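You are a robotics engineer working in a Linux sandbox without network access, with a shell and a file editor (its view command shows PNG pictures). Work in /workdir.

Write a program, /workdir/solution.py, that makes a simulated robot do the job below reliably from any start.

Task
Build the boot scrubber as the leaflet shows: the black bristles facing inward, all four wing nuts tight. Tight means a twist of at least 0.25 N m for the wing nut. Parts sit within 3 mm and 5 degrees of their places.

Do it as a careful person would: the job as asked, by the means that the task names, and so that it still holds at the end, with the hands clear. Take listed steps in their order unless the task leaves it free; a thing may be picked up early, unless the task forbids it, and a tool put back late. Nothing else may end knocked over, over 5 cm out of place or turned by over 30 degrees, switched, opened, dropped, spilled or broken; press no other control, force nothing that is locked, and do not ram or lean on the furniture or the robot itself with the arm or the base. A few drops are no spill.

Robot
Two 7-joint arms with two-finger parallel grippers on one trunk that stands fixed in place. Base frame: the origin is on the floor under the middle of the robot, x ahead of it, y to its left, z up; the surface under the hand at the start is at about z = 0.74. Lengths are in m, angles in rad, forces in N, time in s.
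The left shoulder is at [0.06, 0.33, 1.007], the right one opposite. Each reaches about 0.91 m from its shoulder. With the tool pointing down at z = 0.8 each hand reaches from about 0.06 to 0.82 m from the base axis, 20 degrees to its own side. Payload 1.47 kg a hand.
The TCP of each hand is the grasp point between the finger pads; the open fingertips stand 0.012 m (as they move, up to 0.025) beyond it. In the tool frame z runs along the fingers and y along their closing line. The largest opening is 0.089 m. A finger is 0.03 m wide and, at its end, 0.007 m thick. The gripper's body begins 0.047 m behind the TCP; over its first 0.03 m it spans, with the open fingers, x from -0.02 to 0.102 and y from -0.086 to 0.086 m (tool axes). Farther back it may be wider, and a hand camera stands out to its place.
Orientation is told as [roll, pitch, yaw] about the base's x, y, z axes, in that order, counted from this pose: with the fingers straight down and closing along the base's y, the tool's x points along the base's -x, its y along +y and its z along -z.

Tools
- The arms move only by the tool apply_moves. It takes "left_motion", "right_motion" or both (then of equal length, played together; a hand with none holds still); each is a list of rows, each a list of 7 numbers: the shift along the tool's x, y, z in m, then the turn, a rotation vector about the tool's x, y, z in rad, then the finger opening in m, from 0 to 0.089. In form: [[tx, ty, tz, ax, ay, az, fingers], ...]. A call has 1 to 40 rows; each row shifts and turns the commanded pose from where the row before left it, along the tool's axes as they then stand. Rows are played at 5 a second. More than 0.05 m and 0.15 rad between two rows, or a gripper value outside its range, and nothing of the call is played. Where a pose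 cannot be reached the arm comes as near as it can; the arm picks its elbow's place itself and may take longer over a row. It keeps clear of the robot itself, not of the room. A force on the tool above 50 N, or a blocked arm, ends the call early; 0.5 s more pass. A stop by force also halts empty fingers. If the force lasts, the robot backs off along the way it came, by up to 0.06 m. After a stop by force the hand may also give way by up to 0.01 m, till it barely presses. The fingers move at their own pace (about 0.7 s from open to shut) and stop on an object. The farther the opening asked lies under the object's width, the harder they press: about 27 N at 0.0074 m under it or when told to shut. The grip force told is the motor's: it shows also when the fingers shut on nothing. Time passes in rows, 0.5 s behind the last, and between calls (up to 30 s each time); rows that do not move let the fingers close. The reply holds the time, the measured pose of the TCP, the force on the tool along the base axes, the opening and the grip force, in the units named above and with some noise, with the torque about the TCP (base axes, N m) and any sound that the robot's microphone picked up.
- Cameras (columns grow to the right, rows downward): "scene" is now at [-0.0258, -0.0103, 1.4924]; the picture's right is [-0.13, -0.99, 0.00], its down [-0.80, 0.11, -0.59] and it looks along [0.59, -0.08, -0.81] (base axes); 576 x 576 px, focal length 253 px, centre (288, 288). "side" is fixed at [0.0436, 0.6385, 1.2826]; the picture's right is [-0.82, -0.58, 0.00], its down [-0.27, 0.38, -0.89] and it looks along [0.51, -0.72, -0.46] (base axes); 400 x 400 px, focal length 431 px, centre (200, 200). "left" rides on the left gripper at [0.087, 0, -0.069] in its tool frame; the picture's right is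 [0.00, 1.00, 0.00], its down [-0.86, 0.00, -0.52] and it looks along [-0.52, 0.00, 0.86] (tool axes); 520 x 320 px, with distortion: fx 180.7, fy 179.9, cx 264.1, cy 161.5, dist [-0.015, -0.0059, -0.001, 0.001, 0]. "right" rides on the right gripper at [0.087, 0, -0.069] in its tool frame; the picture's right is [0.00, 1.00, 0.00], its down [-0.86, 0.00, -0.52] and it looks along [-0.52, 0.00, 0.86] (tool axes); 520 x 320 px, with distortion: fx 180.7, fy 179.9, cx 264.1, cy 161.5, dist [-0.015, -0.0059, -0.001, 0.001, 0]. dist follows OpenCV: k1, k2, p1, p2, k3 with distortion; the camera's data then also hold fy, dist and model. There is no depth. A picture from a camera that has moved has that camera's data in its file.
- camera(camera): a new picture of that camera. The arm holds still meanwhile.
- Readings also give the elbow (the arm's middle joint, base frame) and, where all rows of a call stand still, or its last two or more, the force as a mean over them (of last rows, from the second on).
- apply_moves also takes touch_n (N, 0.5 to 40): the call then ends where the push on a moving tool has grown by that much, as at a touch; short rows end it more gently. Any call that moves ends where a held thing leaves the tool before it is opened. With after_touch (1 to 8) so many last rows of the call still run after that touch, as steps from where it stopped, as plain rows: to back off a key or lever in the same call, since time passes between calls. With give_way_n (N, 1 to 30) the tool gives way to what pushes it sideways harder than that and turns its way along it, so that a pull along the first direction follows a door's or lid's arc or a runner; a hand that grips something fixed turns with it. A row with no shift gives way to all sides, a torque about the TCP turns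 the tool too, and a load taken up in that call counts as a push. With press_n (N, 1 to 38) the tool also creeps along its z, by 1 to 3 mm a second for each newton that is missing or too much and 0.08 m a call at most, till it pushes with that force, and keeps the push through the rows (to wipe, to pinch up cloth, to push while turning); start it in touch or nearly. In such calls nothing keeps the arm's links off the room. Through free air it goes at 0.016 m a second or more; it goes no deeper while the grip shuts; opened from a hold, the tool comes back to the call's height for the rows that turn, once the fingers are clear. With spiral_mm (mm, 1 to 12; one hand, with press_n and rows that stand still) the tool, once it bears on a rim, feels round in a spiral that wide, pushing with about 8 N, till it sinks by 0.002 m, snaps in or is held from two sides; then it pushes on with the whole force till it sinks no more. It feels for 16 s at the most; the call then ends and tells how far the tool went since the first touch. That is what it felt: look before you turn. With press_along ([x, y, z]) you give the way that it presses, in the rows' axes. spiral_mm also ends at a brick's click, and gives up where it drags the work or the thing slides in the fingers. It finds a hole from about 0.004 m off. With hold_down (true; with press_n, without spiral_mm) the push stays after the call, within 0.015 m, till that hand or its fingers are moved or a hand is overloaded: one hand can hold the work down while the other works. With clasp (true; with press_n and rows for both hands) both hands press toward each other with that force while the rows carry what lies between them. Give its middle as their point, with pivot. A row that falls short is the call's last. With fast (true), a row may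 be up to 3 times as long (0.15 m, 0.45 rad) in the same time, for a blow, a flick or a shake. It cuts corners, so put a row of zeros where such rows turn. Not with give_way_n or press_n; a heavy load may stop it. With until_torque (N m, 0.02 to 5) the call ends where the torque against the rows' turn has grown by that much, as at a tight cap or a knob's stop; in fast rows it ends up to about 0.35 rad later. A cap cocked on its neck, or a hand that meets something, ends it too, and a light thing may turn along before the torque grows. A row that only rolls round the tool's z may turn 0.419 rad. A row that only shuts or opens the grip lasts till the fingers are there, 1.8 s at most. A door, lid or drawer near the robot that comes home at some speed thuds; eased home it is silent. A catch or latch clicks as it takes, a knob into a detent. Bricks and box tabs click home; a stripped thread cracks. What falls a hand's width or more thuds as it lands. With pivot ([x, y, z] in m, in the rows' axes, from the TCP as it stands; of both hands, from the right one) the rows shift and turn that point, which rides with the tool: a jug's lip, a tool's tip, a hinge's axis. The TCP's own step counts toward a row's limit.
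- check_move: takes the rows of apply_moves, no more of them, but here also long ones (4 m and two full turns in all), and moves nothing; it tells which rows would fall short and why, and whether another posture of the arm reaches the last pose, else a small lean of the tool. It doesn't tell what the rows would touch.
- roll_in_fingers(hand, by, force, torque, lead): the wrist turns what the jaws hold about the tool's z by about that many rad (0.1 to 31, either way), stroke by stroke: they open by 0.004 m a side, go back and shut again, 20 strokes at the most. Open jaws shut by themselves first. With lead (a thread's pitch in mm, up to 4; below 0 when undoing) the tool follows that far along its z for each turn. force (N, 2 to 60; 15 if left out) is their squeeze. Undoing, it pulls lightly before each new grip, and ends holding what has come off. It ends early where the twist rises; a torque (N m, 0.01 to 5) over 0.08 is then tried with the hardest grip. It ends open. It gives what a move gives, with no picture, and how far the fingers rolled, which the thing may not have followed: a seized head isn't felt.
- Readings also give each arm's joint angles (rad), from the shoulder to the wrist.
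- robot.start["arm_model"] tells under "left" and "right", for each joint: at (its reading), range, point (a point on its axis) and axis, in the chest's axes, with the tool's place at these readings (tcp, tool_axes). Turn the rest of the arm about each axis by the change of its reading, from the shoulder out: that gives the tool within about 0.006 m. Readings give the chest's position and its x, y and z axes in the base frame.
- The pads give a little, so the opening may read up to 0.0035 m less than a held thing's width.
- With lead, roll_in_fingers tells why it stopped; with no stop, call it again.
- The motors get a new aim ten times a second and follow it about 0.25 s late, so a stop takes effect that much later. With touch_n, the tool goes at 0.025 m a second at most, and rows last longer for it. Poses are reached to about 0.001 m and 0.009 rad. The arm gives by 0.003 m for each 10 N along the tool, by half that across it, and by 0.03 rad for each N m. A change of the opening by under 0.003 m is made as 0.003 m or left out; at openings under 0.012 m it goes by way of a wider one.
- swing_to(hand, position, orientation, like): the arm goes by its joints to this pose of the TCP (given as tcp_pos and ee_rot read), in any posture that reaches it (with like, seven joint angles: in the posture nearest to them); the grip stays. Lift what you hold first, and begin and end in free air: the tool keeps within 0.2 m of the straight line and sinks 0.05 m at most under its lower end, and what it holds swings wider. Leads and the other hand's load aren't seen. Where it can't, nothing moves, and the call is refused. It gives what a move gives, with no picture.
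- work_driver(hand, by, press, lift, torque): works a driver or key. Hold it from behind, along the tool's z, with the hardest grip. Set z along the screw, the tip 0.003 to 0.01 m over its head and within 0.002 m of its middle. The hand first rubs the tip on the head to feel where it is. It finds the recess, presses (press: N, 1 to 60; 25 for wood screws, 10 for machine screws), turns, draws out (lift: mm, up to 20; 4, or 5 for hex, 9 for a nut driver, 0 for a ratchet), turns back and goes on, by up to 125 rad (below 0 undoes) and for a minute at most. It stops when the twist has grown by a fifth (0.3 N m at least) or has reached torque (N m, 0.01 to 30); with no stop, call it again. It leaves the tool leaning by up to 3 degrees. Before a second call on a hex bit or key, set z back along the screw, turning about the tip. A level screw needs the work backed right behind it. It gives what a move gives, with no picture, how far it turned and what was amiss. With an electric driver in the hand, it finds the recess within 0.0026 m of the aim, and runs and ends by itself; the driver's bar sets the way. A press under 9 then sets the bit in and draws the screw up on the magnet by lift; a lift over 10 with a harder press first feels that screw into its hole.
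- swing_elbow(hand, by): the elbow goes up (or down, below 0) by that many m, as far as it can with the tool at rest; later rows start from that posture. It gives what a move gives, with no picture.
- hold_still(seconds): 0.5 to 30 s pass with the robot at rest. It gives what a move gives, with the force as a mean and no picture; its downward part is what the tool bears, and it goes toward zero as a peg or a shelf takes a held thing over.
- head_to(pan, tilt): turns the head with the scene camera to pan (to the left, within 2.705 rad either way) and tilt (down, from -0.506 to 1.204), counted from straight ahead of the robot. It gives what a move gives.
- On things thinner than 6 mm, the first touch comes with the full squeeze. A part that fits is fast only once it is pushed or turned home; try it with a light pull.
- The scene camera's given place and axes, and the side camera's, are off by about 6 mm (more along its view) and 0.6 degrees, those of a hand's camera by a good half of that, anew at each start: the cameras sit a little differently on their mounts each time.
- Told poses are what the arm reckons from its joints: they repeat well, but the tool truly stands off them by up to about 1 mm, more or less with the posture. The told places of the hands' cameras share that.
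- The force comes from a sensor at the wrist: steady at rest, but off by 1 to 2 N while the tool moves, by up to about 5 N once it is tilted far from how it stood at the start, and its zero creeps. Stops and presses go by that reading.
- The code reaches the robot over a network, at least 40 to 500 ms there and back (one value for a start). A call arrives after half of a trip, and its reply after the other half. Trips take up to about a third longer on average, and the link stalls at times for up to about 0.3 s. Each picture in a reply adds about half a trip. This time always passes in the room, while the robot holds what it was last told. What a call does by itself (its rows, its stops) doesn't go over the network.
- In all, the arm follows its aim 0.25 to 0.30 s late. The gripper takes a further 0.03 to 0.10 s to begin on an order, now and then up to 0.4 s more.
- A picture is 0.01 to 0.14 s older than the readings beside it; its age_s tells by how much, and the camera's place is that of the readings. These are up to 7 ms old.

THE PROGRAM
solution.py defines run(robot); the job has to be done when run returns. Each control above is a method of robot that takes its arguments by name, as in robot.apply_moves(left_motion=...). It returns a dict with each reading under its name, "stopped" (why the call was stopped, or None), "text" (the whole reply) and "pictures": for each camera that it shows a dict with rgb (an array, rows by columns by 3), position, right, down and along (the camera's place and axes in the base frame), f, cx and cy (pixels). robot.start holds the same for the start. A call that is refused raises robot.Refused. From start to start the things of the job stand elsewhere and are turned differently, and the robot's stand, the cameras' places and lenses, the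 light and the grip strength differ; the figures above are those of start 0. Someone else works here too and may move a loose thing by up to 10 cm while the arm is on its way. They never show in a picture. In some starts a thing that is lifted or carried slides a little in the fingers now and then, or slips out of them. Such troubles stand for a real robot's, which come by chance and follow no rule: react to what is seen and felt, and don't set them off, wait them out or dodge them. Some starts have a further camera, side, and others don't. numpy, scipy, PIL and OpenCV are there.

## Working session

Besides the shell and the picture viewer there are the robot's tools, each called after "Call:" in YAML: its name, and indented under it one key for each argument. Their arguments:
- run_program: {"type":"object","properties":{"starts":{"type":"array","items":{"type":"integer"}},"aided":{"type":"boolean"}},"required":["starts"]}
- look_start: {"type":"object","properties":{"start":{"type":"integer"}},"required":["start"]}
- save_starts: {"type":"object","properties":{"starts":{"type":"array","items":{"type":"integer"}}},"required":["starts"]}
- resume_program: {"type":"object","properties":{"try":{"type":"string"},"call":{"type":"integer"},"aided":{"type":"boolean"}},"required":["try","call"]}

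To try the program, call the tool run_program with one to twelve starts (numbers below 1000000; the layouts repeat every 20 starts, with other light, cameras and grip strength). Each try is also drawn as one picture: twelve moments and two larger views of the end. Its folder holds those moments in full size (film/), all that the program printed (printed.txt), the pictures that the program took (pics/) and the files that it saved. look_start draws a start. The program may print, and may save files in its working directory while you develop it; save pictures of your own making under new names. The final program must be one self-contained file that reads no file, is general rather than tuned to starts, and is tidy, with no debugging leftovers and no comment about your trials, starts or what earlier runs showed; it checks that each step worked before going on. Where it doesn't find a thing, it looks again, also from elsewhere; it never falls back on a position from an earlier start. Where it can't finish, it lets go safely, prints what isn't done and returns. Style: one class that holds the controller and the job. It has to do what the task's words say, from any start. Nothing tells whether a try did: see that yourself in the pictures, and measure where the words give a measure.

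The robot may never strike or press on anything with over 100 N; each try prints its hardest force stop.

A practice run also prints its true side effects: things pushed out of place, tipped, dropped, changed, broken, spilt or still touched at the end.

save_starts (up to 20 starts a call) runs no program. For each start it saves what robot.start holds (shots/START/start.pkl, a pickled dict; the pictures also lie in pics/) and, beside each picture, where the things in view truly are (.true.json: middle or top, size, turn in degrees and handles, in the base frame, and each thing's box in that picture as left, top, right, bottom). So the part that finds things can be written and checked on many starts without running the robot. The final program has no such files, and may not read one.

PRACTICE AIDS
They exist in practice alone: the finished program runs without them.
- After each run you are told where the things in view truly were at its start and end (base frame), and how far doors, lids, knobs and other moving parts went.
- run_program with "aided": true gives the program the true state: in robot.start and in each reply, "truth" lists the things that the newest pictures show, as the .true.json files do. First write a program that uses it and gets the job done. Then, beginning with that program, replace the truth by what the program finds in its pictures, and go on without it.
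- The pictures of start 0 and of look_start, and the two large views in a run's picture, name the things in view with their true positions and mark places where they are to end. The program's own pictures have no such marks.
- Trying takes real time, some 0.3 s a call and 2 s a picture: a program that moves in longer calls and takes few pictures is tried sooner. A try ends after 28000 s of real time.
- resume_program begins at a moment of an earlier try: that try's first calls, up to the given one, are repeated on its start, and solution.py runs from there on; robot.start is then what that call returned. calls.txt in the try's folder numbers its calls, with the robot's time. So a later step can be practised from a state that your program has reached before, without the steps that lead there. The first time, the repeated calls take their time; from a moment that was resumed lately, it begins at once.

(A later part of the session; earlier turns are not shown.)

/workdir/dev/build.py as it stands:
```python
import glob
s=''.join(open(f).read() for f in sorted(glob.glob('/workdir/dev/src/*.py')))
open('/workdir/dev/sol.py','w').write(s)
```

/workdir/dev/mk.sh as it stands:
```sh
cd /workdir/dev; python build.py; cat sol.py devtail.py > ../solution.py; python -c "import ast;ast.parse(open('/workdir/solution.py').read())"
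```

```bash
cd /workdir/dev; sed -n 420,700p src/50_job.py; cat devtail.py x2.py lg.sh
```

```text
        def landing(hand, grasp):
            for rank, angle in enumerate(part.landings or (0,)):
                for sign in (1, -1) if angle else (1,):
                    attitude = spin((sign * np.radians(angle), 0, 0))
                    tool = pose(axes=attitude) @ inverse(grasp.hold)
                    lean = np.arccos(-tool[2, 2])
                    if angle > max(now - 25, 0) or lean > 1.1:
                        continue
                    tips = np.vstack([solid.corners for solid in hand_solids(round(1000 * (grasp.width + part.slack)))])
                    drop = max(carry(pose(axes=attitude), model.corners)[:, 2].min() - carry(tool, tips)[:, 2].min() + 0.002, 0)
                    if drop > 0.008:
                        continue
                    foot = -attitude @ model.middle * (1, 1, 0) - UP * ((model.corners @ attitude[2]).min() - drop)
                    options = [(cost + strain(hand, tool), tool) for cost, spot in spots[:120:2]
                               for yaw in np.arange(12) * np.pi / 6
                               for tool in [flat(*spot, yaw) @ pose(foot, attitude) @ inverse(grasp.hold)]]
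                    for cost, tool in sorted(options, key=lambda option: option[0])[:25]:
                        if cost < np.inf and crowding(tool, grasp.width + part.slack, cloud) < 1.5:
                            return Record(cost=cost + angle / 25 + 4 * (angle > 60) + 200 * drop, seat=None,
                                          poses=[shifted(tool, UP * 0.02), tool])
            return None

        return self.cheapest(thing, landing, True)

    def serves(self, hand, kind, cloud):
        """Whether the hand can work at a free seat of that kind."""
        if kind == "wing nut":
            return any(self.stroke_range(hand, seat, cloud) for seat in self.free_seats(kind))
        return any(strain(hand, upright_tool(hand, (self.frame.place @ PARTS[kind].seats[seat][0])[:3, 3] + UP * 0.08, 3))
                   < np.inf for seat in self.free_seats(kind))

    def spanner_point(self, seat):
        """Where the TCP is while the fingers turn the nut on that stud."""
        return (self.frame.place @ PARTS["wing nut"].seats[seat][0])[:3, 3] + UP * (0.006 - THREAD + fingertip(SPANNER))

    def stroke_range(self, hand, seat, cloud):
        """The twists at which a tightening half turn on that stud begins and ends, if the hand can make one."""
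        point = self.spanner_point(seat)
        if strain(hand, upright_tool(hand, point + UP * 0.02, 3)) == np.inf:
            return None
        tall = cloud[cloud[:, 2] > point[2] + 0.01]
        twists = 0.3 + np.arange(14) * np.pi / 8
        costs = [crowding(upright_tool(hand, point, twist), CLEAR, tall) for twist in twists]
        cost, low = min((max(costs[k:k + 9]) + 0.1 * abs(k - 3), twists[k]) for k in range(6))
        return (low, low + np.pi)[::-SIDE[hand]] if cost < np.inf else None

    # ------------------------------------------------------------ handling

    def pick(self, thing, plan):
        """Takes the thing as planned and lifts it. Tells whether it is held, and how is known."""
        hand, grasp = plan.hand, plan.grasp
        relative = inverse(thing.place) @ grasp.tool
        top = carry(inverse(grasp.tool) @ thing.place, SHAPES[thing.kind].corners)[:, 2].min()
        back = pose((0, 0, top - fingertip(grasp.opening) - 0.018))
        self.take_turn(hand)
        self.travel(hand, within_reach(hand, grasp.tool @ back), grasp.opening)
        if not self.track(thing, self.look(hand)):
            return False
        goal = thing.place @ relative
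        near = goal @ pose((0, 0, back[2, 3] + 0.012))
        self.glide(hand, near, grasp.opening, touch_n=6)
        self.settle(hand, near, grasp.opening)
        beyond = pose((0, 0, 0.004 + fingertip(grasp.width) - fingertip(grasp.opening)) * UP * grasp.low)
        touched = self.glide(hand, goal @ beyond, grasp.opening, 0.005 if grasp.low else 0.01, touch_n=4 if grasp.low else 6)
        short = (inverse(self.tool(hand)) @ goal)[2, 3]
        if touched and short > 0.004:
            self.glide(hand, within_reach(hand, goal @ back), grasp.opening)
            return False
        self.settle(hand, shifted(goal, UP * 0.0005 * grasp.low), grasp.opening)
        self.fingers(hand, 0)
        thing.hold, thing.width = grasp.hold, grasp.width
        if abs(self.width(hand) - grasp.width) < 0.004:
            thing.width = self.width(hand)
            self.glide(hand, within_reach(hand, shifted(self.tool(hand), UP * 0.02)), 0, 0.008)
            if self.measure_hold(hand, thing, self.look(hand)):
                return True
            if self.width(hand) > 0.002:
                self.glide(hand, goal, 0, 0.008, touch_n=5)
        self.let_go(hand, thing, grasp.opening)
        return False

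    def let_go(self, hand, thing, opening):
        """Opens the fingers and draws them back along their length, clear of the thing."""
        self.fingers(hand, opening)
        tool = self.tool(hand)
        top = carry(inverse(tool) @ thing.place, SHAPES[thing.kind].corners)[:, 2].min()
        self.glide(hand, tool @ pose((0, 0, np.clip(top - fingertip(opening) - 0.008, -0.06, -0.01))), opening, 0.012)
        thing.hold = None

    def still_held(self, hand, thing):
        """Notes where the held thing is now. If it has slipped out, notes where it fell and tells so."""
        thing.place = self.tool(hand) @ thing.hold
        if self.width(hand) < min(thing.width - 0.003, 0.02):
            thing.place = shifted(thing.place, UP * (TABLE - thing.place[2, 3]))
            thing.hold = None
        return thing.hold is not None

    def carry_to(self, hand, thing, goal):
        self.travel(hand, within_reach(hand, goal), 0, thing)
        return self.still_held(hand, thing)

    def set_down(self, hand, thing, goal):
        """Brings the held thing to where the tool is at that pose, lowers it until it stands and lets go."""
        if self.carry_to(hand, thing, shifted(goal, UP * 0.035)):
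            self.glide(hand, shifted(goal, UP * 0.012), 0, 0.005, touch_n=4)
            self.sink(hand, self.tool(hand)[2, 3] - goal[2, 3] + 0.002, 4)
            if self.still_held(hand, thing):
                self.let_go(hand, thing, self.width(hand) + PARTS[thing.kind].slack)

    def sink(self, hand, depth, force):
        """Lowers what the hand holds straight down, slowly, until it meets that force."""
        start, depths = self.tool(hand), np.arange(0.001, max(depth, 0) + 0.0015, 0.001)
        self.follow(hand, [shifted(start, -UP * z) for z in depths], 0, touch_n=force)

    def wiggle(self, hand):
        """Leans lightly on what the held part has met and stirs it, so that it slips off a rim."""
        start, steps = self.tool(hand), np.arange(1, 27)
        radii = np.minimum(0.0004 + 0.00006 * steps, 0.0006 * (26 - steps))
        poses = [pose(start[:3, 3] + radius * spin(UP * 0.8 * k)[0] - UP * min(0.0003 * k, 0.001 + 0.00004 * k),
                      spin(UP * 8 * radius * np.sin(1.3 * k)) @ start[:3, :3]) for k, radius in zip(steps, radii)]
        self.follow(hand, poses, 0, touch_n=15)

    def lower(self, hand, goal):
        """Lowers the held part toward the goal, wiggling where it catches. Gives the height that is left."""
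        last = np.inf
        while True:
            self.sink(hand, self.tool(hand)[2, 3] - goal[2, 3] + 0.001, 4)
            height = self.tool(hand)[2, 3] - goal[2, 3]
            if height < 0.002 or height > last - 0.004 or self.width(hand) < 0.002:
                return height
            self.wiggle(hand)
            last = height

    def insert(self, thing, plan):
        """Puts the held part on its seat, looking at part and frame before each try. Tells whether it went on."""
        hand, part = plan.hand, PARTS[thing.kind]
        height = part.entry + 0.003
        if not self.carry_to(hand, thing, self.frame.place @ shifted(plan.local, UP * (height + 0.03)) @ inverse(thing.hold)):
            return False
        for attempt in range(7):
            view = self.look(hand)
            if not self.still_held(hand, thing) or not self.measure_hold(hand, thing, view):
                return False
            self.frame_sure = self.track_frame([view])
            if not self.frame_sure:
                return False
            aside = pose(0.0007 * np.sqrt(max(attempt - 2, 0)) * spin(UP * 2.4 * attempt)[0])
            goal = self.frame.place @ plan.local @ aside @ inverse(thing.hold)
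            if not attempt:
                self.glide(hand, shifted(goal, UP * (height + 0.003)), 0, 0.008, touch_n=5)
                continue
            self.settle(hand, shifted(goal, UP * height), 0)
            height = self.lower(hand, goal)
            if height < part.home:
                return self.still_held(hand, thing)
            height = min(height + 0.006, part.entry + 0.003)
            self.glide(hand, shifted(self.tool(hand), UP * 0.007), 0)
        return False

    def seat_of(self, thing):
        """The free seat that the thing sits on, if any."""
        for seat in self.free_seats(thing.kind):
            for local in PARTS[thing.kind].seats[seat]:
                off = inverse(self.frame.place @ local) @ thing.place
                if thing.kind == "wing nut":
                    fits = -THREAD - 0.003 < off[2, 3] < 0.003 and tilt(off) < 0.2
                else:
                    fits = abs(off[2, 3]) + 0.065 * abs(off[2, 0]) < 0.003 and gap(off, np.eye(4))[1] < 0.09
                if fits and np.hypot(*off[:2, 3]) < 0.0035:
                    return seat
        return None

    def twist_felt(self, hand):
        return self.call("hold_still", seconds=0.5)[hand + "_wrist_torque"][2]

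    def turn(self, hand, angle, step, opening, **options):
        count = int(abs(angle) / step) + 1
        return self.play(hand, [[0, 0, 0, 0, 0, angle / count, opening]] * count, **options)

    def tighten(self, hand, thing):
        """Runs the nut down its stud in half turns, the fingers as a spanner on its wings. Gives the twist reached."""
        begin, end = self.stroke_range(hand, thing.seat, self.cloud(thing))
        point = self.spanner_point(thing.seat)
        level = upright_tool(hand, point, end)
        left = (np.arctan2(*thing.place[1::-1, 0]) - np.arctan2(*level[1::-1, 0])) % np.pi
        start = upright_tool(hand, point, end + SIDE[hand] * left)
        self.take_turn(hand)
        self.travel(hand, shifted(start, UP * 0.03), CLEAR)
        self.glide(hand, start, CLEAR, 0.008, touch_n=5)
        twist = 0.0
        for stroke in range(20):
            self.settle(hand, start, CLEAR)
            zero = self.readings[hand + "_wrist_torque"][2]
            self.fingers(hand, SPANNER)
            if twist > 0.15 or self.turn(hand, left, 0.39 if stroke < 10 else 0.15, SPANNER, until_torque=0.12):
                while (twist := self.twist_felt(hand) - zero) < TIGHT and (
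                        SIDE[hand] * (arm_terms(hand, self.tool(hand)).twist - end) > -0.2):
                    self.turn(hand, 0.04, 0.05, SPANNER)
            self.fingers(hand, CLEAR)
            if twist >= TIGHT:
                break
            left = np.pi + SIDE[hand] * (arm_terms(hand, self.tool(hand)).twist - end)
            start = upright_tool(hand, point, end + SIDE[hand] * left)
            self.turn(hand, -np.pi, 0.4, CLEAR)
        thing.place = self.tool(hand) @ flat(0, 0, 0.006 + fingertip(SPANNER), -0.55) @ FLIP
        self.glide(hand, within_reach(hand, shifted(self.tool(hand), UP * 0.03)), CLEAR)
        return twist

    # ------------------------------------------------------------ the job

    def mount(self, kind):
        """Puts one more part of that kind in its place."""
        thing = hand = None
        for _ in range(16):
            thing = self.find(kind, thing, hand)
            if not self.frame_sure and not self.measure_frame(self.nearer_hand(middle_of(self.frame)), False):
                raise RuntimeError("the frame is not where it was")
            thing.seat = self.seat_of(thing)
            if thing.seat is not None:
                return thing, hand
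            plan = self.plan_mounting(thing) or self.plan_relay(thing)
            if not plan:
                raise RuntimeError(f"there is no way to take the {kind}")
            hand = plan.hand
            if not self.pick(thing, plan):
                continue
            if plan.seat is None:
                self.set_down(hand, thing, plan.poses[-1])
            elif self.insert(thing, plan):
                self.let_go(hand, thing, thing.width + PARTS[kind].slack)
            elif thing.hold is not None:
                self.set_down(hand, thing, plan.grasp.tool)
        raise RuntimeError(f"a {kind} would not go into its place")

    def fasten(self, thing, hand):
        """Tightens a nut and looks whether it has come down on the brush."""
        seat = thing.seat
        twist = self.tighten(hand or self.nearer_hand(middle_of(thing)), thing)
        thing.seat = None
        seen = self.inspect(thing, hand)
        thing.seat = seat
        print("nut", seat, twist, seen, thing.place[2, 3])

    def work(self):
        try:
            self.survey()
            for kind in PARTS:
                while self.free_seats(kind):
                    thing, hand = self.mount(kind)
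                    if kind == "wing nut":
                        self.fasten(thing, hand)
            print("The boot scrubber is built.")
        except (RuntimeError, self.robot.Refused) as trouble:
            print("Not finished:", trouble)
        for hand in SIDE:
            self.park(hand)


def run(robot):
    Scrubber(robot).work()


# ======== development logging
import pickle as _pk, time as _tm, traceback as _tb
np.set_printoptions(precision=4, suppress=True, linewidth=200)
_LOG = open('log.txt', 'w', buffering=1); _REC = []; _S = Record(depth=0, n=0, pics=0, truth={}, t=0)
def _say(*a): print(f'{_S.n:4d} p{_S.pics:3d} {_S.t:6.0f}', ' ' * _S.depth, *a, file=_LOG)
def _short(x):
    if isinstance(x, np.ndarray) and x.shape == (4, 4): return f'<{x[0,3]:.4f} {x[1,3]:.4f} {x[2,3]:.4f} y{np.degrees(np.arctan2(x[1,0],x[0,0])):.1f} t{np.degrees(tilt(x)):.1f}>'
    if isinstance(x, Record):
        if hasattr(x, 'grasp'): g = x.grasp; return f'plan({x.hand} c{x.cost:.1f} seat{getattr(x,"seat","-")} ax{g.axis} off{g.offset} w{g.width:.3f} op{g.opening:.3f} gc{g.cost:.1f} {_short(g.tool)} tw{arm_terms(x.hand,g.tool).twist:.1f} -> {_short(x.poses[-1])} tw{arm_terms(x.hand,x.poses[-1]).twist:.1f})'
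        if hasattr(x, 'kind'): return x.kind + _short(x.place)
        if hasattr(x, 'rgb'): return 'view'
    if isinstance(x, (list, tuple)): return '[' + ' '.join(_short(i) for i in x[:6]) + ']'
    if isinstance(x, dict): return ''
    if isinstance(x, float): return f'{x:.4f}'
    return str(x)
class _Proxy:
    def __init__(self, robot): self._r = robot; self.start = robot.start; self.Refused = robot.Refused
    def __getattr__(self, name):
        f = getattr(self._r, name)
        def g(**k):
            _S.n += 1
            try: r = f(**k)
            except self.Refused as e: _say('REFUSED', name, e); _REC.append((name, k, str(e))); raise
            _S.t = r.get('t', _S.t); c = {a: b for a, b in r.items() if a != 'pictures'}
            c['pictures'] = {a: {**b, 'rgb': None} for a, b in (r.get('pictures') or {}).items()}; c['text'] = c.get('text', '')[:400]
            _S.pics += len(c['pictures']); _REC.append((name, k, c))
            if r.get('stopped'): _say('STOP', r['stopped'][:150], {a: b for a, b in k.items() if 'motion' not in a})
            if name == 'check_move' and 'short' in r['text']: _say('CHECK', r['text'][:200].replace('\n', ' '))
            for line in r.get('text', '').split('\n'):
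                if 'sound' in line.lower() or 'heard' in line.lower(): _say('SOUND', line[:150])
            if r.get('truth'): _S.truth = r['truth']
            return r
        return g
_CASED = ('measure_hold', 'track_frame', 'track', 'recognise', 'measure_frame', 'mount', 'tighten', 'insert', 'plan_relay'); _CASES = []
def _lean(x):
    if isinstance(x, Record):
        if hasattr(x, 'rgb'): return Record(pic=x.pic, name=x.name, tool=x.screens[0][1] if x.screens else None, width=x.width)
        return Record(**{q: _lean(w) for q, w in vars(x).items()})
    if isinstance(x, (list, tuple)): return [_lean(i) for i in x]
    if isinstance(x, dict): return {q: _lean(w) for q, w in x.items()}
    return x.copy() if isinstance(x, np.ndarray) else x
_look = Scrubber.look
def _l(self, camera):
    v = _look(self, camera); v.pic = _S.pics; v.width = self.width(camera) if camera in SIDE else 0; return v
Scrubber.look = _l
def _wrap(name):
    f = getattr(Scrubber, name)
    def g(self, *a, **k):
        if name in _HEAD: _say('>', name, *map(_short, a))
        _S.depth += 1; t0 = _tm.process_time()
        if name in _CASED: case = dict(name=name, n=_S.n, args=_lean(a), things=_lean(self.things), corr=_lean(self.corrections), read={q: w for q, w in self.readings.items() if q not in ('pictures', 'text', 'truth', 'arm_model')}, bench=self.bench, truth=_S.truth); _CASES.append(case)
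        try: r = f(self, *a, **k)
        finally: _S.depth -= 1
        extra = ''
        if name in _CASED: case.update(result=_lean(r), after=_lean(a))
        for x in a:
            if isinstance(x, Record) and hasattr(x, 'kind'):
                extra += ' ' + _short(x) + (' hold' + _short(FLIP @ x.hold) if getattr(x, 'hold', None) is not None else '')
                c = [o for o in _S.truth if o['name'] == x.kind]
                if c and name in ('inspect', 'track', 'measure_hold'):
                    o = min(c, key=lambda o: np.linalg.norm(middle_of(x) - o['centre'])); extra += f' ERR{((middle_of(x) - o["centre"]) * 1e3).round(1)} tt{o["tilt"]}'
        if name in ('survey', 'spot'): extra = ' '.join(_short(t) for t in self.things) if name == 'survey' else _short(self.things[-1:])
        if name in ('track_frame', 'measure_frame'): extra = _short(self.frame) + (str(self.corrections[a[0]]) if name == 'measure_frame' else '')
        _say(name, '=', _short(r), extra, f'cpu{_tm.process_time() - t0:.1f}')
        return r
    setattr(Scrubber, name, g)
_HEAD = ('mount', 'pick', 'insert', 'relay', 'tighten', 'hand_over')
for _n in ('survey', 'measure_frame', 'recognise', 'inspect', 'track', 'measure_hold', 'track_frame', 'plan_mounting', 'plan_relay', 'carry_to', 'seat_of', 'spot', 'lower', 'twist_felt', 'set_down') + _HEAD:
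    if hasattr(Scrubber, _n): _wrap(_n)
_fit = fit_edges
def fit_edges(*a, **k):
    r = _fit(*a, **k); _S.sup = getattr(_S, 'sup', []) + [round(float(r[1]), 2)]; return r
_say0 = _say
def _say(*a):
    sup = getattr(_S, 'sup', []); _S.sup = []; _say0(*a, *(['sup', sup[:8], len(sup)] if sup else []))
_play = Scrubber.play
def _p(self, hand, rows, **o):
    r = _play(self, hand, rows, **o)
    if o: _say('  play', len(rows), o, 'z%.4f' % self.tool(hand)[2, 3], 'w%.4f' % self.width(hand), 'F', self.readings[hand + '_force'], 'T', self.readings[hand + '_wrist_torque'], 'tw%.2f' % arm_terms(hand, self.tool(hand)).twist)
    return r
Scrubber.play = _p
def run(robot):
    job = Scrubber(_Proxy(robot))
    try: _TEST(job) if '_TEST' in globals() else job.work()
    except Exception: _say(_tb.format_exc()); print(_tb.format_exc()[-600:])
    _say('END', [(t.kind, t.seat) for t in job.things if t.seat is not None])
    if not globals().get('_REPLAY'): _pk.dump(({**robot.start, 'pictures': None}, _REC, _CASES), open('rec.pkl', 'wb'))


def _TEST(job):
    f = [o for o in job.robot.start['truth'] if 'frame' in o['name']][0]['centre']
    if min(np.hypot(q[0] - f[0], q[1] - f[1]) for q in ((0.45, 0.029), (0.423, 0.005), (0.505, 0.084))) < 0.003:
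        del PARTS['sole brush'], PARTS['mud bar']
    job.work()
_turn = Scrubber.turn
def _t(self, hand, angle, step, opening, **o):
    if angle < 0:
        self.look(hand); p = self.tool(hand)[:2, 3]; c = [o for o in _S.truth if o['name'] == 'wing nut']
        if c: q = min(c, key=lambda o: np.linalg.norm(np.array(o['centre'][:2]) - p)); _say('TRUTH', q['centre'], q['yaw'], q['tilt'], [(f['centre'], f['yaw']) for f in _S.truth if 'frame' in f['name']])
    r = _turn(self, hand, angle, step, opening, **o)
    if angle == 0.04: _say('CURVE tw%.3f' % arm_terms(hand, self.tool(hand)).twist, self.readings[hand + '_wrist_torque'], self.readings[hand + '_force'], self.width(hand), self.readings[hand + '_grip_force'])
    return r
Scrubber.turn = _t
# lg.sh RUN FROM TO
awk -v a=$2 -v b=$3 '$1>=a && $1<=b' /workdir/runs/$1/log.txt | grep -v "STOP\|plan_mounting\|> insert\|touch_n': 6\|carry_to = True\|pick = True\|recognise = <" | sed 's/ cpu[0-9.]*//; s/sole brush//; s/side brush//; s/wing nut//; s/mud bar//; s/0\.\([0-9]\{4\}\)/.\1/g; s/  */ /g; s/touch_n/t/' | cut -c1-${4:-170}
```

```bash
cd /workdir/dev; cat src/20_pictures.py src/30_search.py
```

```text
# ---------------------------------------------------------------- pictures

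def make_view(name, picture, correction):
    """A picture, freed of lens distortion, with its camera. The told place is kept apart from the corrected one."""
    left, _, right = np.linalg.svd(np.array([picture["right"], picture["down"], picture["along"]], float).T)
    told = pose(picture["position"], left @ right)
    focal = np.array([picture["f"], picture.get("fy", picture["f"])])
    centre = np.array([picture["cx"], picture["cy"]]) - 0.5
    rgb = picture["rgb"].astype(np.float32)
    matrix = np.array([[focal[0], 0, centre[0]], [0, focal[1], centre[1]], [0, 0, 1]])
    maps = cv2.initUndistortRectifyMap(matrix, np.array(picture.get("dist", np.zeros(5)), float), None, matrix,
                                       rgb.shape[1::-1], cv2.CV_32FC1)
    rgb = cv2.remap(rgb, *maps, cv2.INTER_CUBIC, borderMode=cv2.BORDER_REPLICATE).clip(0, 255)
    return Record(name=name, rgb=rgb, told=told, place=nudged(told, correction), focal=focal, centre=centre,
                  tints=None, screens=[], blind=np.zeros(rgb.shape[:2], np.uint8))


def project(view, points, place=None):
    place = view.place if place is None else place
    local = (points - place[:3, 3]) @ place[:3, :3]
    return local[..., :2] / np.maximum(local[..., 2:], 0.005) * view.focal + view.centre


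def ground(view, pixels, height):
    """Where the rays of these pixels come to that height."""
    rays = ((pixels - view.centre) / view.focal) @ view.place[:3, :2].T + view.place[:3, 2]
    return view.place[:3, 3] + rays * ((height - view.place[2, 3]) / np.minimum(rays[..., 2], -0.02))[..., None]


def sample(image, pixels, blend=cv2.INTER_LINEAR):
    """The image at a table of pixels, 0 outside it."""
    return cv2.remap(image, pixels.astype(np.float32), None, blend)


def paint(image, view, solid, place, value):
    """Fills the solid's outline in the image."""
    points = carry(place, solid.wire)
    points = points[(points - view.place[:3, 3]) @ view.place[:3, 2] > 0.02]
    if len(points) > 2:
        pixels = np.round(project(view, points) * 4).astype(np.int32)
        cv2.fillConvexPoly(image, cv2.convexHull(pixels), int(value), shift=2)


def mask_hand(view, tool, width):
    """Marks the part of a hand camera's picture that the hand itself fills."""
    view.screens = [(hand_solids(round(width * 1000))[:6], tool)]
    for solid in view.screens[0][0]:
        paint(view.blind, view, solid, tool, 1)
    view.blind[-14:] = 1
    view.blind = cv2.dilate(view.blind, np.ones((3, 3), np.uint8))


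def expected_looks(view, bench, things):
    """What each pixel should show if the things are where they are believed to be."""
    looks = np.full(view.blind.shape, ROOM, np.uint8)
    paint(looks, view, bench, np.eye(4), BENCH)
    layers = []
    for thing in things:
        for solid in SHAPES[thing.kind].solids:
            corners = carry(thing.place, solid.corners)
            distance = np.linalg.norm(corners.mean(0) - view.place[:3, 3])
            layers.append((corners[:, 2].max() > TABLE + 0.013, -distance, solid, thing.place))
    for *_, solid, place in sorted(layers, key=lambda layer: layer[:2]):
        paint(looks, view, solid, place, solid.look)
    looks[view.blind > 0] = UNSEEN
    return looks


def find_edges(view, model, place, reach, screens=()):
    """Pairs the model's visible edge points with the picture's edges, up to reach pixels off."""
    eye = carry(inverse(place), view.place[:3, 3])
    facing = (model.seams.faces * unit(eye - model.seams.points)).sum(2)
    keep = (facing[0] * facing[1] < 0) | ((facing.min(0) > 0.15) & model.seams.creased)
    keep[keep] = ~hidden(model.seams.points[keep], eye, model.solids)
    points, tangents = model.seams.points[keep], model.seams.tangents[keep]
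    world = carry(place, points)
    keep = (world - view.place[:3, 3]) @ view.place[:3, 2] > 0.02
    for solids, stand in view.screens + [(SHAPES[other.kind].solids, other.place) for other in screens]:
        back = inverse(stand)
        keep &= ~hidden(carry(back, world), carry(back, view.place[:3, 3]), solids)
    pixels = project(view, world)
    along = unit(project(view, carry(place, points + tangents * 0.0005)) - pixels)
    keep &= np.all((pixels > 5) & (pixels < np.array(view.blind.shape[::-1]) - (6, 14)), 1)
    if not keep.any():
        return None
    points, pixels, along = points[keep], pixels[keep], along[keep]
    across = along[:, ::-1] * (1, -1)
    steps = np.arange(-reach - 1.5, reach + 1.51, 0.25)
    line = pixels[:, None] + across[:, None] * steps[:, None]
    profile = np.mean([sample(view.rgb, line + along[:, None] * k, cv2.INTER_CUBIC) for k in (-0.7, 0, 0.7)], 0)
    slope = ndimage.gaussian_filter1d(profile, 2.2, axis=1, order=1) * 4
    strength = np.linalg.norm(slope, axis=2)
    peak = (strength >= np.roll(strength, 1, 1)) & (strength > np.roll(strength, -1, 1)) & (abs(steps) <= reach)
    best = (strength * peak * np.exp(-(steps / reach) ** 2)).argmax(1)
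    rows = np.arange(len(best))
    before, top, after = (strength[rows, np.clip(best + k, 0, len(steps) - 1)] for k in (-1, 0, 1))
    offset = steps[best] + 0.125 * (before - after) / np.minimum(before - 2 * top + after, -1e-6)
    weight = np.clip((top / np.sqrt(profile[rows, best].mean(1).clip(0) + 20) - 0.4) / 1.2, 0, 1) * peak[rows, best]
    return Record(view=view, points=points, pixels=pixels + across * offset[:, None] * peak[rows, best, None],
                  across=across, weight=weight, rising=np.sign(slope[rows, best].sum(1)))


def fit_edges(views, model, place, spread, reaches=(4, 2.5, 1.5), screens=(), mount=None):
    """Fits a pose to the edges in the views. spread is how far each of its six parts may be off.

    With mount = (correction, spread) the camera's place on its mount is fitted too. Gives the
    pose, the share of its edge points that the pictures bear out, and the camera's correction.
    """
    correction, mount_spread = mount or (np.zeros(6), np.zeros(6))
    spreads = np.r_[spread, mount_spread, 0.2]
    free = spreads > 0
    change = np.zeros(13)

    def spell_out(values):
        change[free] = values * spreads[free]
        return nudged(place, change)

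    def misses(values):
        now = spell_out(values)
        return np.concatenate([
            ((project(e.view, carry(now, e.points), nudged(e.view.told, correction + change[6:12]) if mount else None)
              - e.pixels) * e.across).sum(1) + change[12] * e.rising for e in edges])

    def cost(values):
        miss = misses(values)
        return np.r_[weight * np.sign(miss) * np.sqrt(np.log1p((miss / softness) ** 2)), values]

    values, support = np.zeros(free.sum()), 0.0
    for reach in reaches:
        edges = [find_edges(view, model, spell_out(values), reach, screens) for view in views]
        edges = [e for e in edges if e]
        if not edges:
            break
        weight, softness = np.concatenate([e.weight for e in edges]), reach / 3
        values = least_squares(cost, values, method="lm", diff_step=None, xtol=1e-3, ftol=1e-4, max_nfev=150).x
        support = np.mean((abs(misses(values)) < 0.8) & (weight > 0.1))
        if mount:
            for view in views:
                view.place = nudged(view.told, correction + change[6:12])
    return spell_out(values), support, correction + change[6:12]


# ---------------------------------------------------------------- finding things

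INSIDE, HALO = 150, 60              # points by which a pose is judged, on the thing and beside it


def colours(view):
    """Log brightness, red over blue and green over blue of every pixel."""
    logs = np.log(cv2.GaussianBlur(view.rgb, (0, 0), 0.7) + 6)
    return logs.mean(2), logs[..., 0] - logs[..., 2], logs[..., 1] - logs[..., 2]


def against_bench(view, expected):
    """Brightness, redness and yellowness of every pixel, measured against the bench round it."""
    light, red, green = colours(view)
    warm = (red > 0.22) & (light > 3.0)
    if (warm & (expected == BENCH)).sum() > 500:
        warm &= expected == BENCH
    usual, abstain = [], np.indices(warm[4::8, 4::8].shape).sum(0) % 3 * 9 - 9     # evens out in a median
    for values, fallback in ((light, 4.6), (red, 0.56), (green - 0.6 * red, 0.0)):
        middle = np.median(values[warm]) if warm.any() else fallback
        coarse = np.where(warm[4::8, 4::8], values[4::8, 4::8], middle + abstain)
        coarse = ndimage.gaussian_filter(ndimage.median_filter(coarse, 13), 1.5)
        usual.append(cv2.resize(coarse.astype(np.float32), warm.shape[::-1]))
    return light - usual[0], red / np.maximum(usual[1], 0.25), green - 0.6 * red - usual[2]


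def tint_odds(view, expected):
    """The log likelihood of each look at every pixel."""
    light, redness, yellow = against_bench(view, expected)
    tints = list(TINTS)
    if (expected == PLATE).sum() > 300:
        light1, red1, yellow1 = (np.median(c[expected == PLATE]) for c in (light, redness, yellow))
        tints.append((PLATE, 1.0, light1, 0.35, red1, 0.0, 0.14, yellow1, 0.025))
    odds = np.full((UNSEEN + 1, *light.shape), 0.5, np.float32)
    for look, share, light1, spread1, red1, slope, spread2, yellow1, spread3 in tints:
        off = ((light - light1) / spread1) ** 2 + ((redness - red1 - slope * (light - light1)) / spread2) ** 2
        off = 1 / (1 + (off + ((yellow - yellow1) / spread3) ** 2) / 5) ** 2
        odds[look] += share / (spread1 * spread2 * spread3) * off * off
    grain = cv2.GaussianBlur(abs(light - cv2.GaussianBlur(light, (0, 0), 1.5)), (0, 0), 2.5)
    odds[FIBRE] *= np.clip(grain / 0.05, 0.3, 2) ** 2
    odds[ROOM] = odds[[BLACK, METAL, PLATE, PAPER]].max(0)
    return np.log(odds)


def evidence(view, model, bench, things):
    """For each look of the model: how much better it explains a pixel than what is known already."""
    expected = expected_looks(view, bench, things)
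    if view.tints is None:
        view.tints = tint_odds(view, expected)
    known = np.take_along_axis(view.tints, expected[None].astype(int), 0)[0]
    known = np.where(expected == METAL, np.maximum(known, view.tints[MIRROR]), known)
    border = cv2.morphologyEx(expected, cv2.MORPH_GRADIENT, np.ones((5, 5), np.uint8)) > 0
    ceiling = np.where(border | (expected == ROOM) | (expected == PAPER), 0.8, 3)
    gains = np.zeros((PAPER + 1, *expected.shape), np.float32)
    for look in {*model.skin.looks, *[MIRROR] * (METAL in model.skin.looks)}:
        gains[look] = np.clip(view.tints[look] - known, -3, ceiling) * (expected != UNSEEN)
    gains[:, [0, -1]] = gains[:, :, [0, -1]] = 0
    return Record(view=view, gains=gains)


def sights(model, directions=300):
    """For viewing directions all round: an even choice of the skin points seen, and a halo of points just beside them."""
    if model.sights is None:
        steps = np.arange(directions)
        height, angle = 1 - (2 * steps + 1) / directions, steps * np.pi * (3 - 5 ** 0.5)
        rays = np.c_[np.sqrt(1 - height ** 2)[:, None] * np.c_[np.cos(angle), np.sin(angle)], height]
        hide = model.skin
        beside = hide.points + hide.normals * (0.003 + model.size[0] / 25)
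        chosen, areas = [], []
        for ray in rays:
            seen = hide.areas * np.maximum(hide.normals @ ray, 0)
            seen[seen > 0] *= ~hidden(hide.points[seen > 0], ray * 10, model.solids)
            clear = ~hidden(beside - ray, ray * 1000, model.solids) * (1.01 - abs(hide.normals @ ray))
            chosen.append(np.r_[spread_over(seen, INSIDE), spread_over(clear, HALO) + len(beside)])
            areas.append(seen.sum() / INSIDE)
        chosen = np.array(chosen)
        model.sights = Record(rays=rays.astype(np.float32), chosen=chosen % len(beside), areas=np.array(areas),
                              points=np.vstack([hide.points, beside]).astype(np.float32)[chosen])
    return model.sights


def spread_over(weights, count):
    total = np.cumsum(weights)
    return np.searchsorted(total, (np.arange(count) + 0.5) / count * total[-1])


def match(clues, model, places, distances):
    """How well each pose explains the pictures: the summed gain, and the area it was summed over."""
    table, total, covered = sights(model), 0, 0
    axes, origins = places[:, :3, :3].astype(np.float32), places[:, :3, 3].astype(np.float32)
    for clue, usual in zip(clues, distances):
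        camera = clue.view.place.astype(np.float32)
        eye = np.einsum("nij,ni->nj", axes, camera[:3, 3] - origins) - model.middle.astype(np.float32)
        sight = unit(eye)
        direction = (sight @ table.rays.T).argmax(1)
        chosen = table.chosen[direction]
        points = table.points[direction] @ (axes.transpose(0, 2, 1) @ camera[:3, :3])
        points += ((origins - camera[:3, 3]) @ camera[:3, :3])[:, None]
        looks = model.skin.looks[chosen]
        if METAL in model.skin.looks:
            rise = (2 * (sight @ model.skin.normals.T) * (axes[:, 2] @ model.skin.normals.T)
                    - (sight * axes[:, 2]).sum(1)[:, None])
            mirrors = (np.take_along_axis(rise, chosen, 1) < -0.05) & (np.arange(INSIDE + HALO) < INSIDE)
            looks = np.where((looks == METAL) & mirrors, MIRROR, looks)
        depth = np.maximum(points[..., 2], 0.005)
        pixel = [(points[..., k] / depth * float(clue.view.focal[k]) + float(clue.view.centre[k] + 0.5))
                 .clip(0, clue.gains.shape[2 - k] - 1).astype(np.int32) for k in (0, 1)]
        gains = clue.gains[looks, pixel[1], pixel[0]]
        area = table.areas[direction] * (usual / np.linalg.norm(eye, axis=1)) ** 2
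        total += (gains[:, :INSIDE].sum(1) - gains[:, INSIDE:].clip(0).sum(1) * INSIDE / HALO) * area
        covered += (gains[:, :INSIDE] != 0).sum(1) * area
    return total, covered


def guess_places(clues, model, attitudes, floors, near, radius, rng):
    """Poses in those attitudes, on those floors, each with a point of its skin on a pixel that favours it."""
    count = len(attitudes)
    axes = Rotation.from_rotvec(np.outer(rng.uniform(0, 2 * np.pi, count), UP)).as_matrix() @ attitudes
    heights = floors - (axes[:, 2] @ model.corners.T).min(1)
    spots = []
    for clue in clues:
        best = cv2.blur(clue.gains.max(0), (2, 2))
        pixels = np.argwhere(best > 1.2)[:, ::-1]
        inside = np.linalg.norm(ground(clue.view, pixels, near[2])[:, :2] - near[:2], axis=1) < radius
        if inside.sum() > 3:
            spots.append((clue.view, pixels[inside]))
    if not spots:
        return np.zeros((0, 4, 4))
    candidates = rng.integers(len(model.skin.points), size=(count, 4))
    facing = np.einsum("nj,nkj->nk", axes[:, 2], model.skin.normals[candidates]).argmax(1)
    anchors = np.einsum("nij,nj->ni", axes, model.skin.points[candidates[np.arange(count), facing]])
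    places = np.tile(np.eye(4), (count, 1, 1))
    places[:, :3, :3] = axes
    for k, (view, pixels) in enumerate(spots):
        part = slice(k, None, len(spots))
        chosen = pixels[rng.integers(len(pixels), size=len(heights[part]))]
        places[part, :3, 3] = ground(view, chosen, heights[part] + anchors[part, 2]) - anchors[part]
    return places


def climb(clues, model, places, freedom, rng, lines=40):
    """Improves the best of the poses by ever smaller random steps; freedom holds the six step sizes."""
    middle = np.median(places[:, :3, 3], axis=0)
    distances = [np.linalg.norm(clue.view.place[:3, 3] - middle) for clue in clues]
    marks = np.concatenate([match(clues, model, places[k:k + 2000], distances)[0] for k in range(0, len(places), 2000)])
    brood = 8 * np.count_nonzero(freedom)
    for scale in 0.72 ** np.arange(10):
        places = places[np.argsort(-marks)[:max(3, round(lines * scale))]]
        steps = rng.normal(size=(len(places), brood, 6)) * freedom * scale
        steps *= rng.random(steps.shape) < 0.6
        steps[:, 0] = 0
        steps, young = steps.reshape(-1, 6), np.repeat(places, brood, 0)
        centres = young[:, :3, :3] @ model.middle + young[:, :3, 3] + steps[:, :3]
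        young[:, :3, :3] = spin(np.outer(steps[:, 5], UP)) @ young[:, :3, :3] @ spin(steps[:, 3:] * (1, 1, 0))
        young[:, :3, 3] = centres - young[:, :3, :3] @ model.middle
        sunk = TABLE - 0.002 - (young[:, 2, :3] @ model.corners.T).min(1) - young[:, 2, 3]
        young[:, 2, 3] += np.maximum(sunk, 0)
        marks, areas = match(clues, model, young, distances)
        best = marks.reshape(-1, brood).argmax(1) + brood * np.arange(len(places))
        places, marks, areas = young[best], marks[best], areas[best]
    best = marks.argmax()
    return Record(place=places[best], mark=marks[best] / len(clues) * 1e6, quality=marks[best] / (areas[best] + 1e-9))


def locate(views, kind, near, radius, bench, others, rng, floors, loose=False):
    """The best pose for a thing of that kind round a point: upright on one of the floors or, if loose, in any way."""
    model, count = SHAPES[kind], 8000 if loose else 3000
    clues = [evidence(view, model, bench, others) for view in views]
    attitudes, floors = np.tile(np.eye(3), (count, 1, 1)), rng.choice(floors, count)
    step, turn = model.size[0] / 12, 0.2 if model.size[0] > 0.1 else 0.5
    freedom = np.array([step, step, step / 2, 0.35, 0.6 * turn, turn]) * (1, 1, loose, loose, loose, 1)
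    if loose:
        astray = rng.normal(size=(count, 3)) * (rng.random((count, 1)) < 0.4) * (0.6, 0.3, 0)
        attitudes = spin(astray) @ rng.choice(model.attitudes, count)
    places = guess_places(clues, model, attitudes, floors, near, radius, rng)
    places = places[inside_bench(bench, places[:, :3, :3] @ model.middle + places[:, :3, 3]) > 0]
    return climb(clues, model, places, freedom, rng) if len(places) else None


def inside_bench(bench, points):
    """How far within the bench's outline the points lie."""
    return (bench.offsets[2:] - points @ bench.normals[2:].T).min(-1)


def find_bench(view):
    """The bench top as a solid: the rectangle round the wood-coloured part of its plane."""
    x, y = np.meshgrid(np.arange(0, 1.4, 0.005), np.arange(-1.2, 1.2, 0.005), indexing="ij")
    light, red, _ = colours(view)
    warm = sample(((red > 0.22) & (light > 3.4)).astype(np.float32), project(view, np.dstack([x, y, x * 0 + TABLE])))
    warm = cv2.morphologyEx((warm > 0.5).astype(np.uint8), cv2.MORPH_CLOSE, np.ones((5, 5), np.uint8))
    groups, count = ndimage.label(cv2.morphologyEx(warm, cv2.MORPH_OPEN, np.ones((21, 21), np.uint8)))
    sizes = np.bincount(groups.ravel(), minlength=2)
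    top = np.isin(groups, 1 + np.flatnonzero(sizes[1:] > 0.3 * sizes[1:].max()))
    if not count:
        return None
    outline = cv2.boxPoints(cv2.minAreaRect(np.c_[x[top], y[top]].astype(np.float32) * 1000))
    outline = outline - unit(outline - outline.mean(0)) * 20.0
    return prism(outline.astype(float), TABLE * 1000 - 1, TABLE * 1000, BENCH)
```

```bash
cd /workdir/dev; sh mk.sh; cat x2.py >> ../solution.py; python -c "import ast;ast.parse(open('../solution.py').read())"; python -m pyflakes ../solution.py 2>&1 | head; ls ../runs | tail -12
```

```text
python3.13: No module named pyflakes
009_start8
010_start0
010_start2
010_start3
010_start5
011_start0
011_start17
011_start2
011_start3
011_start5
011_start7
011_start8
```

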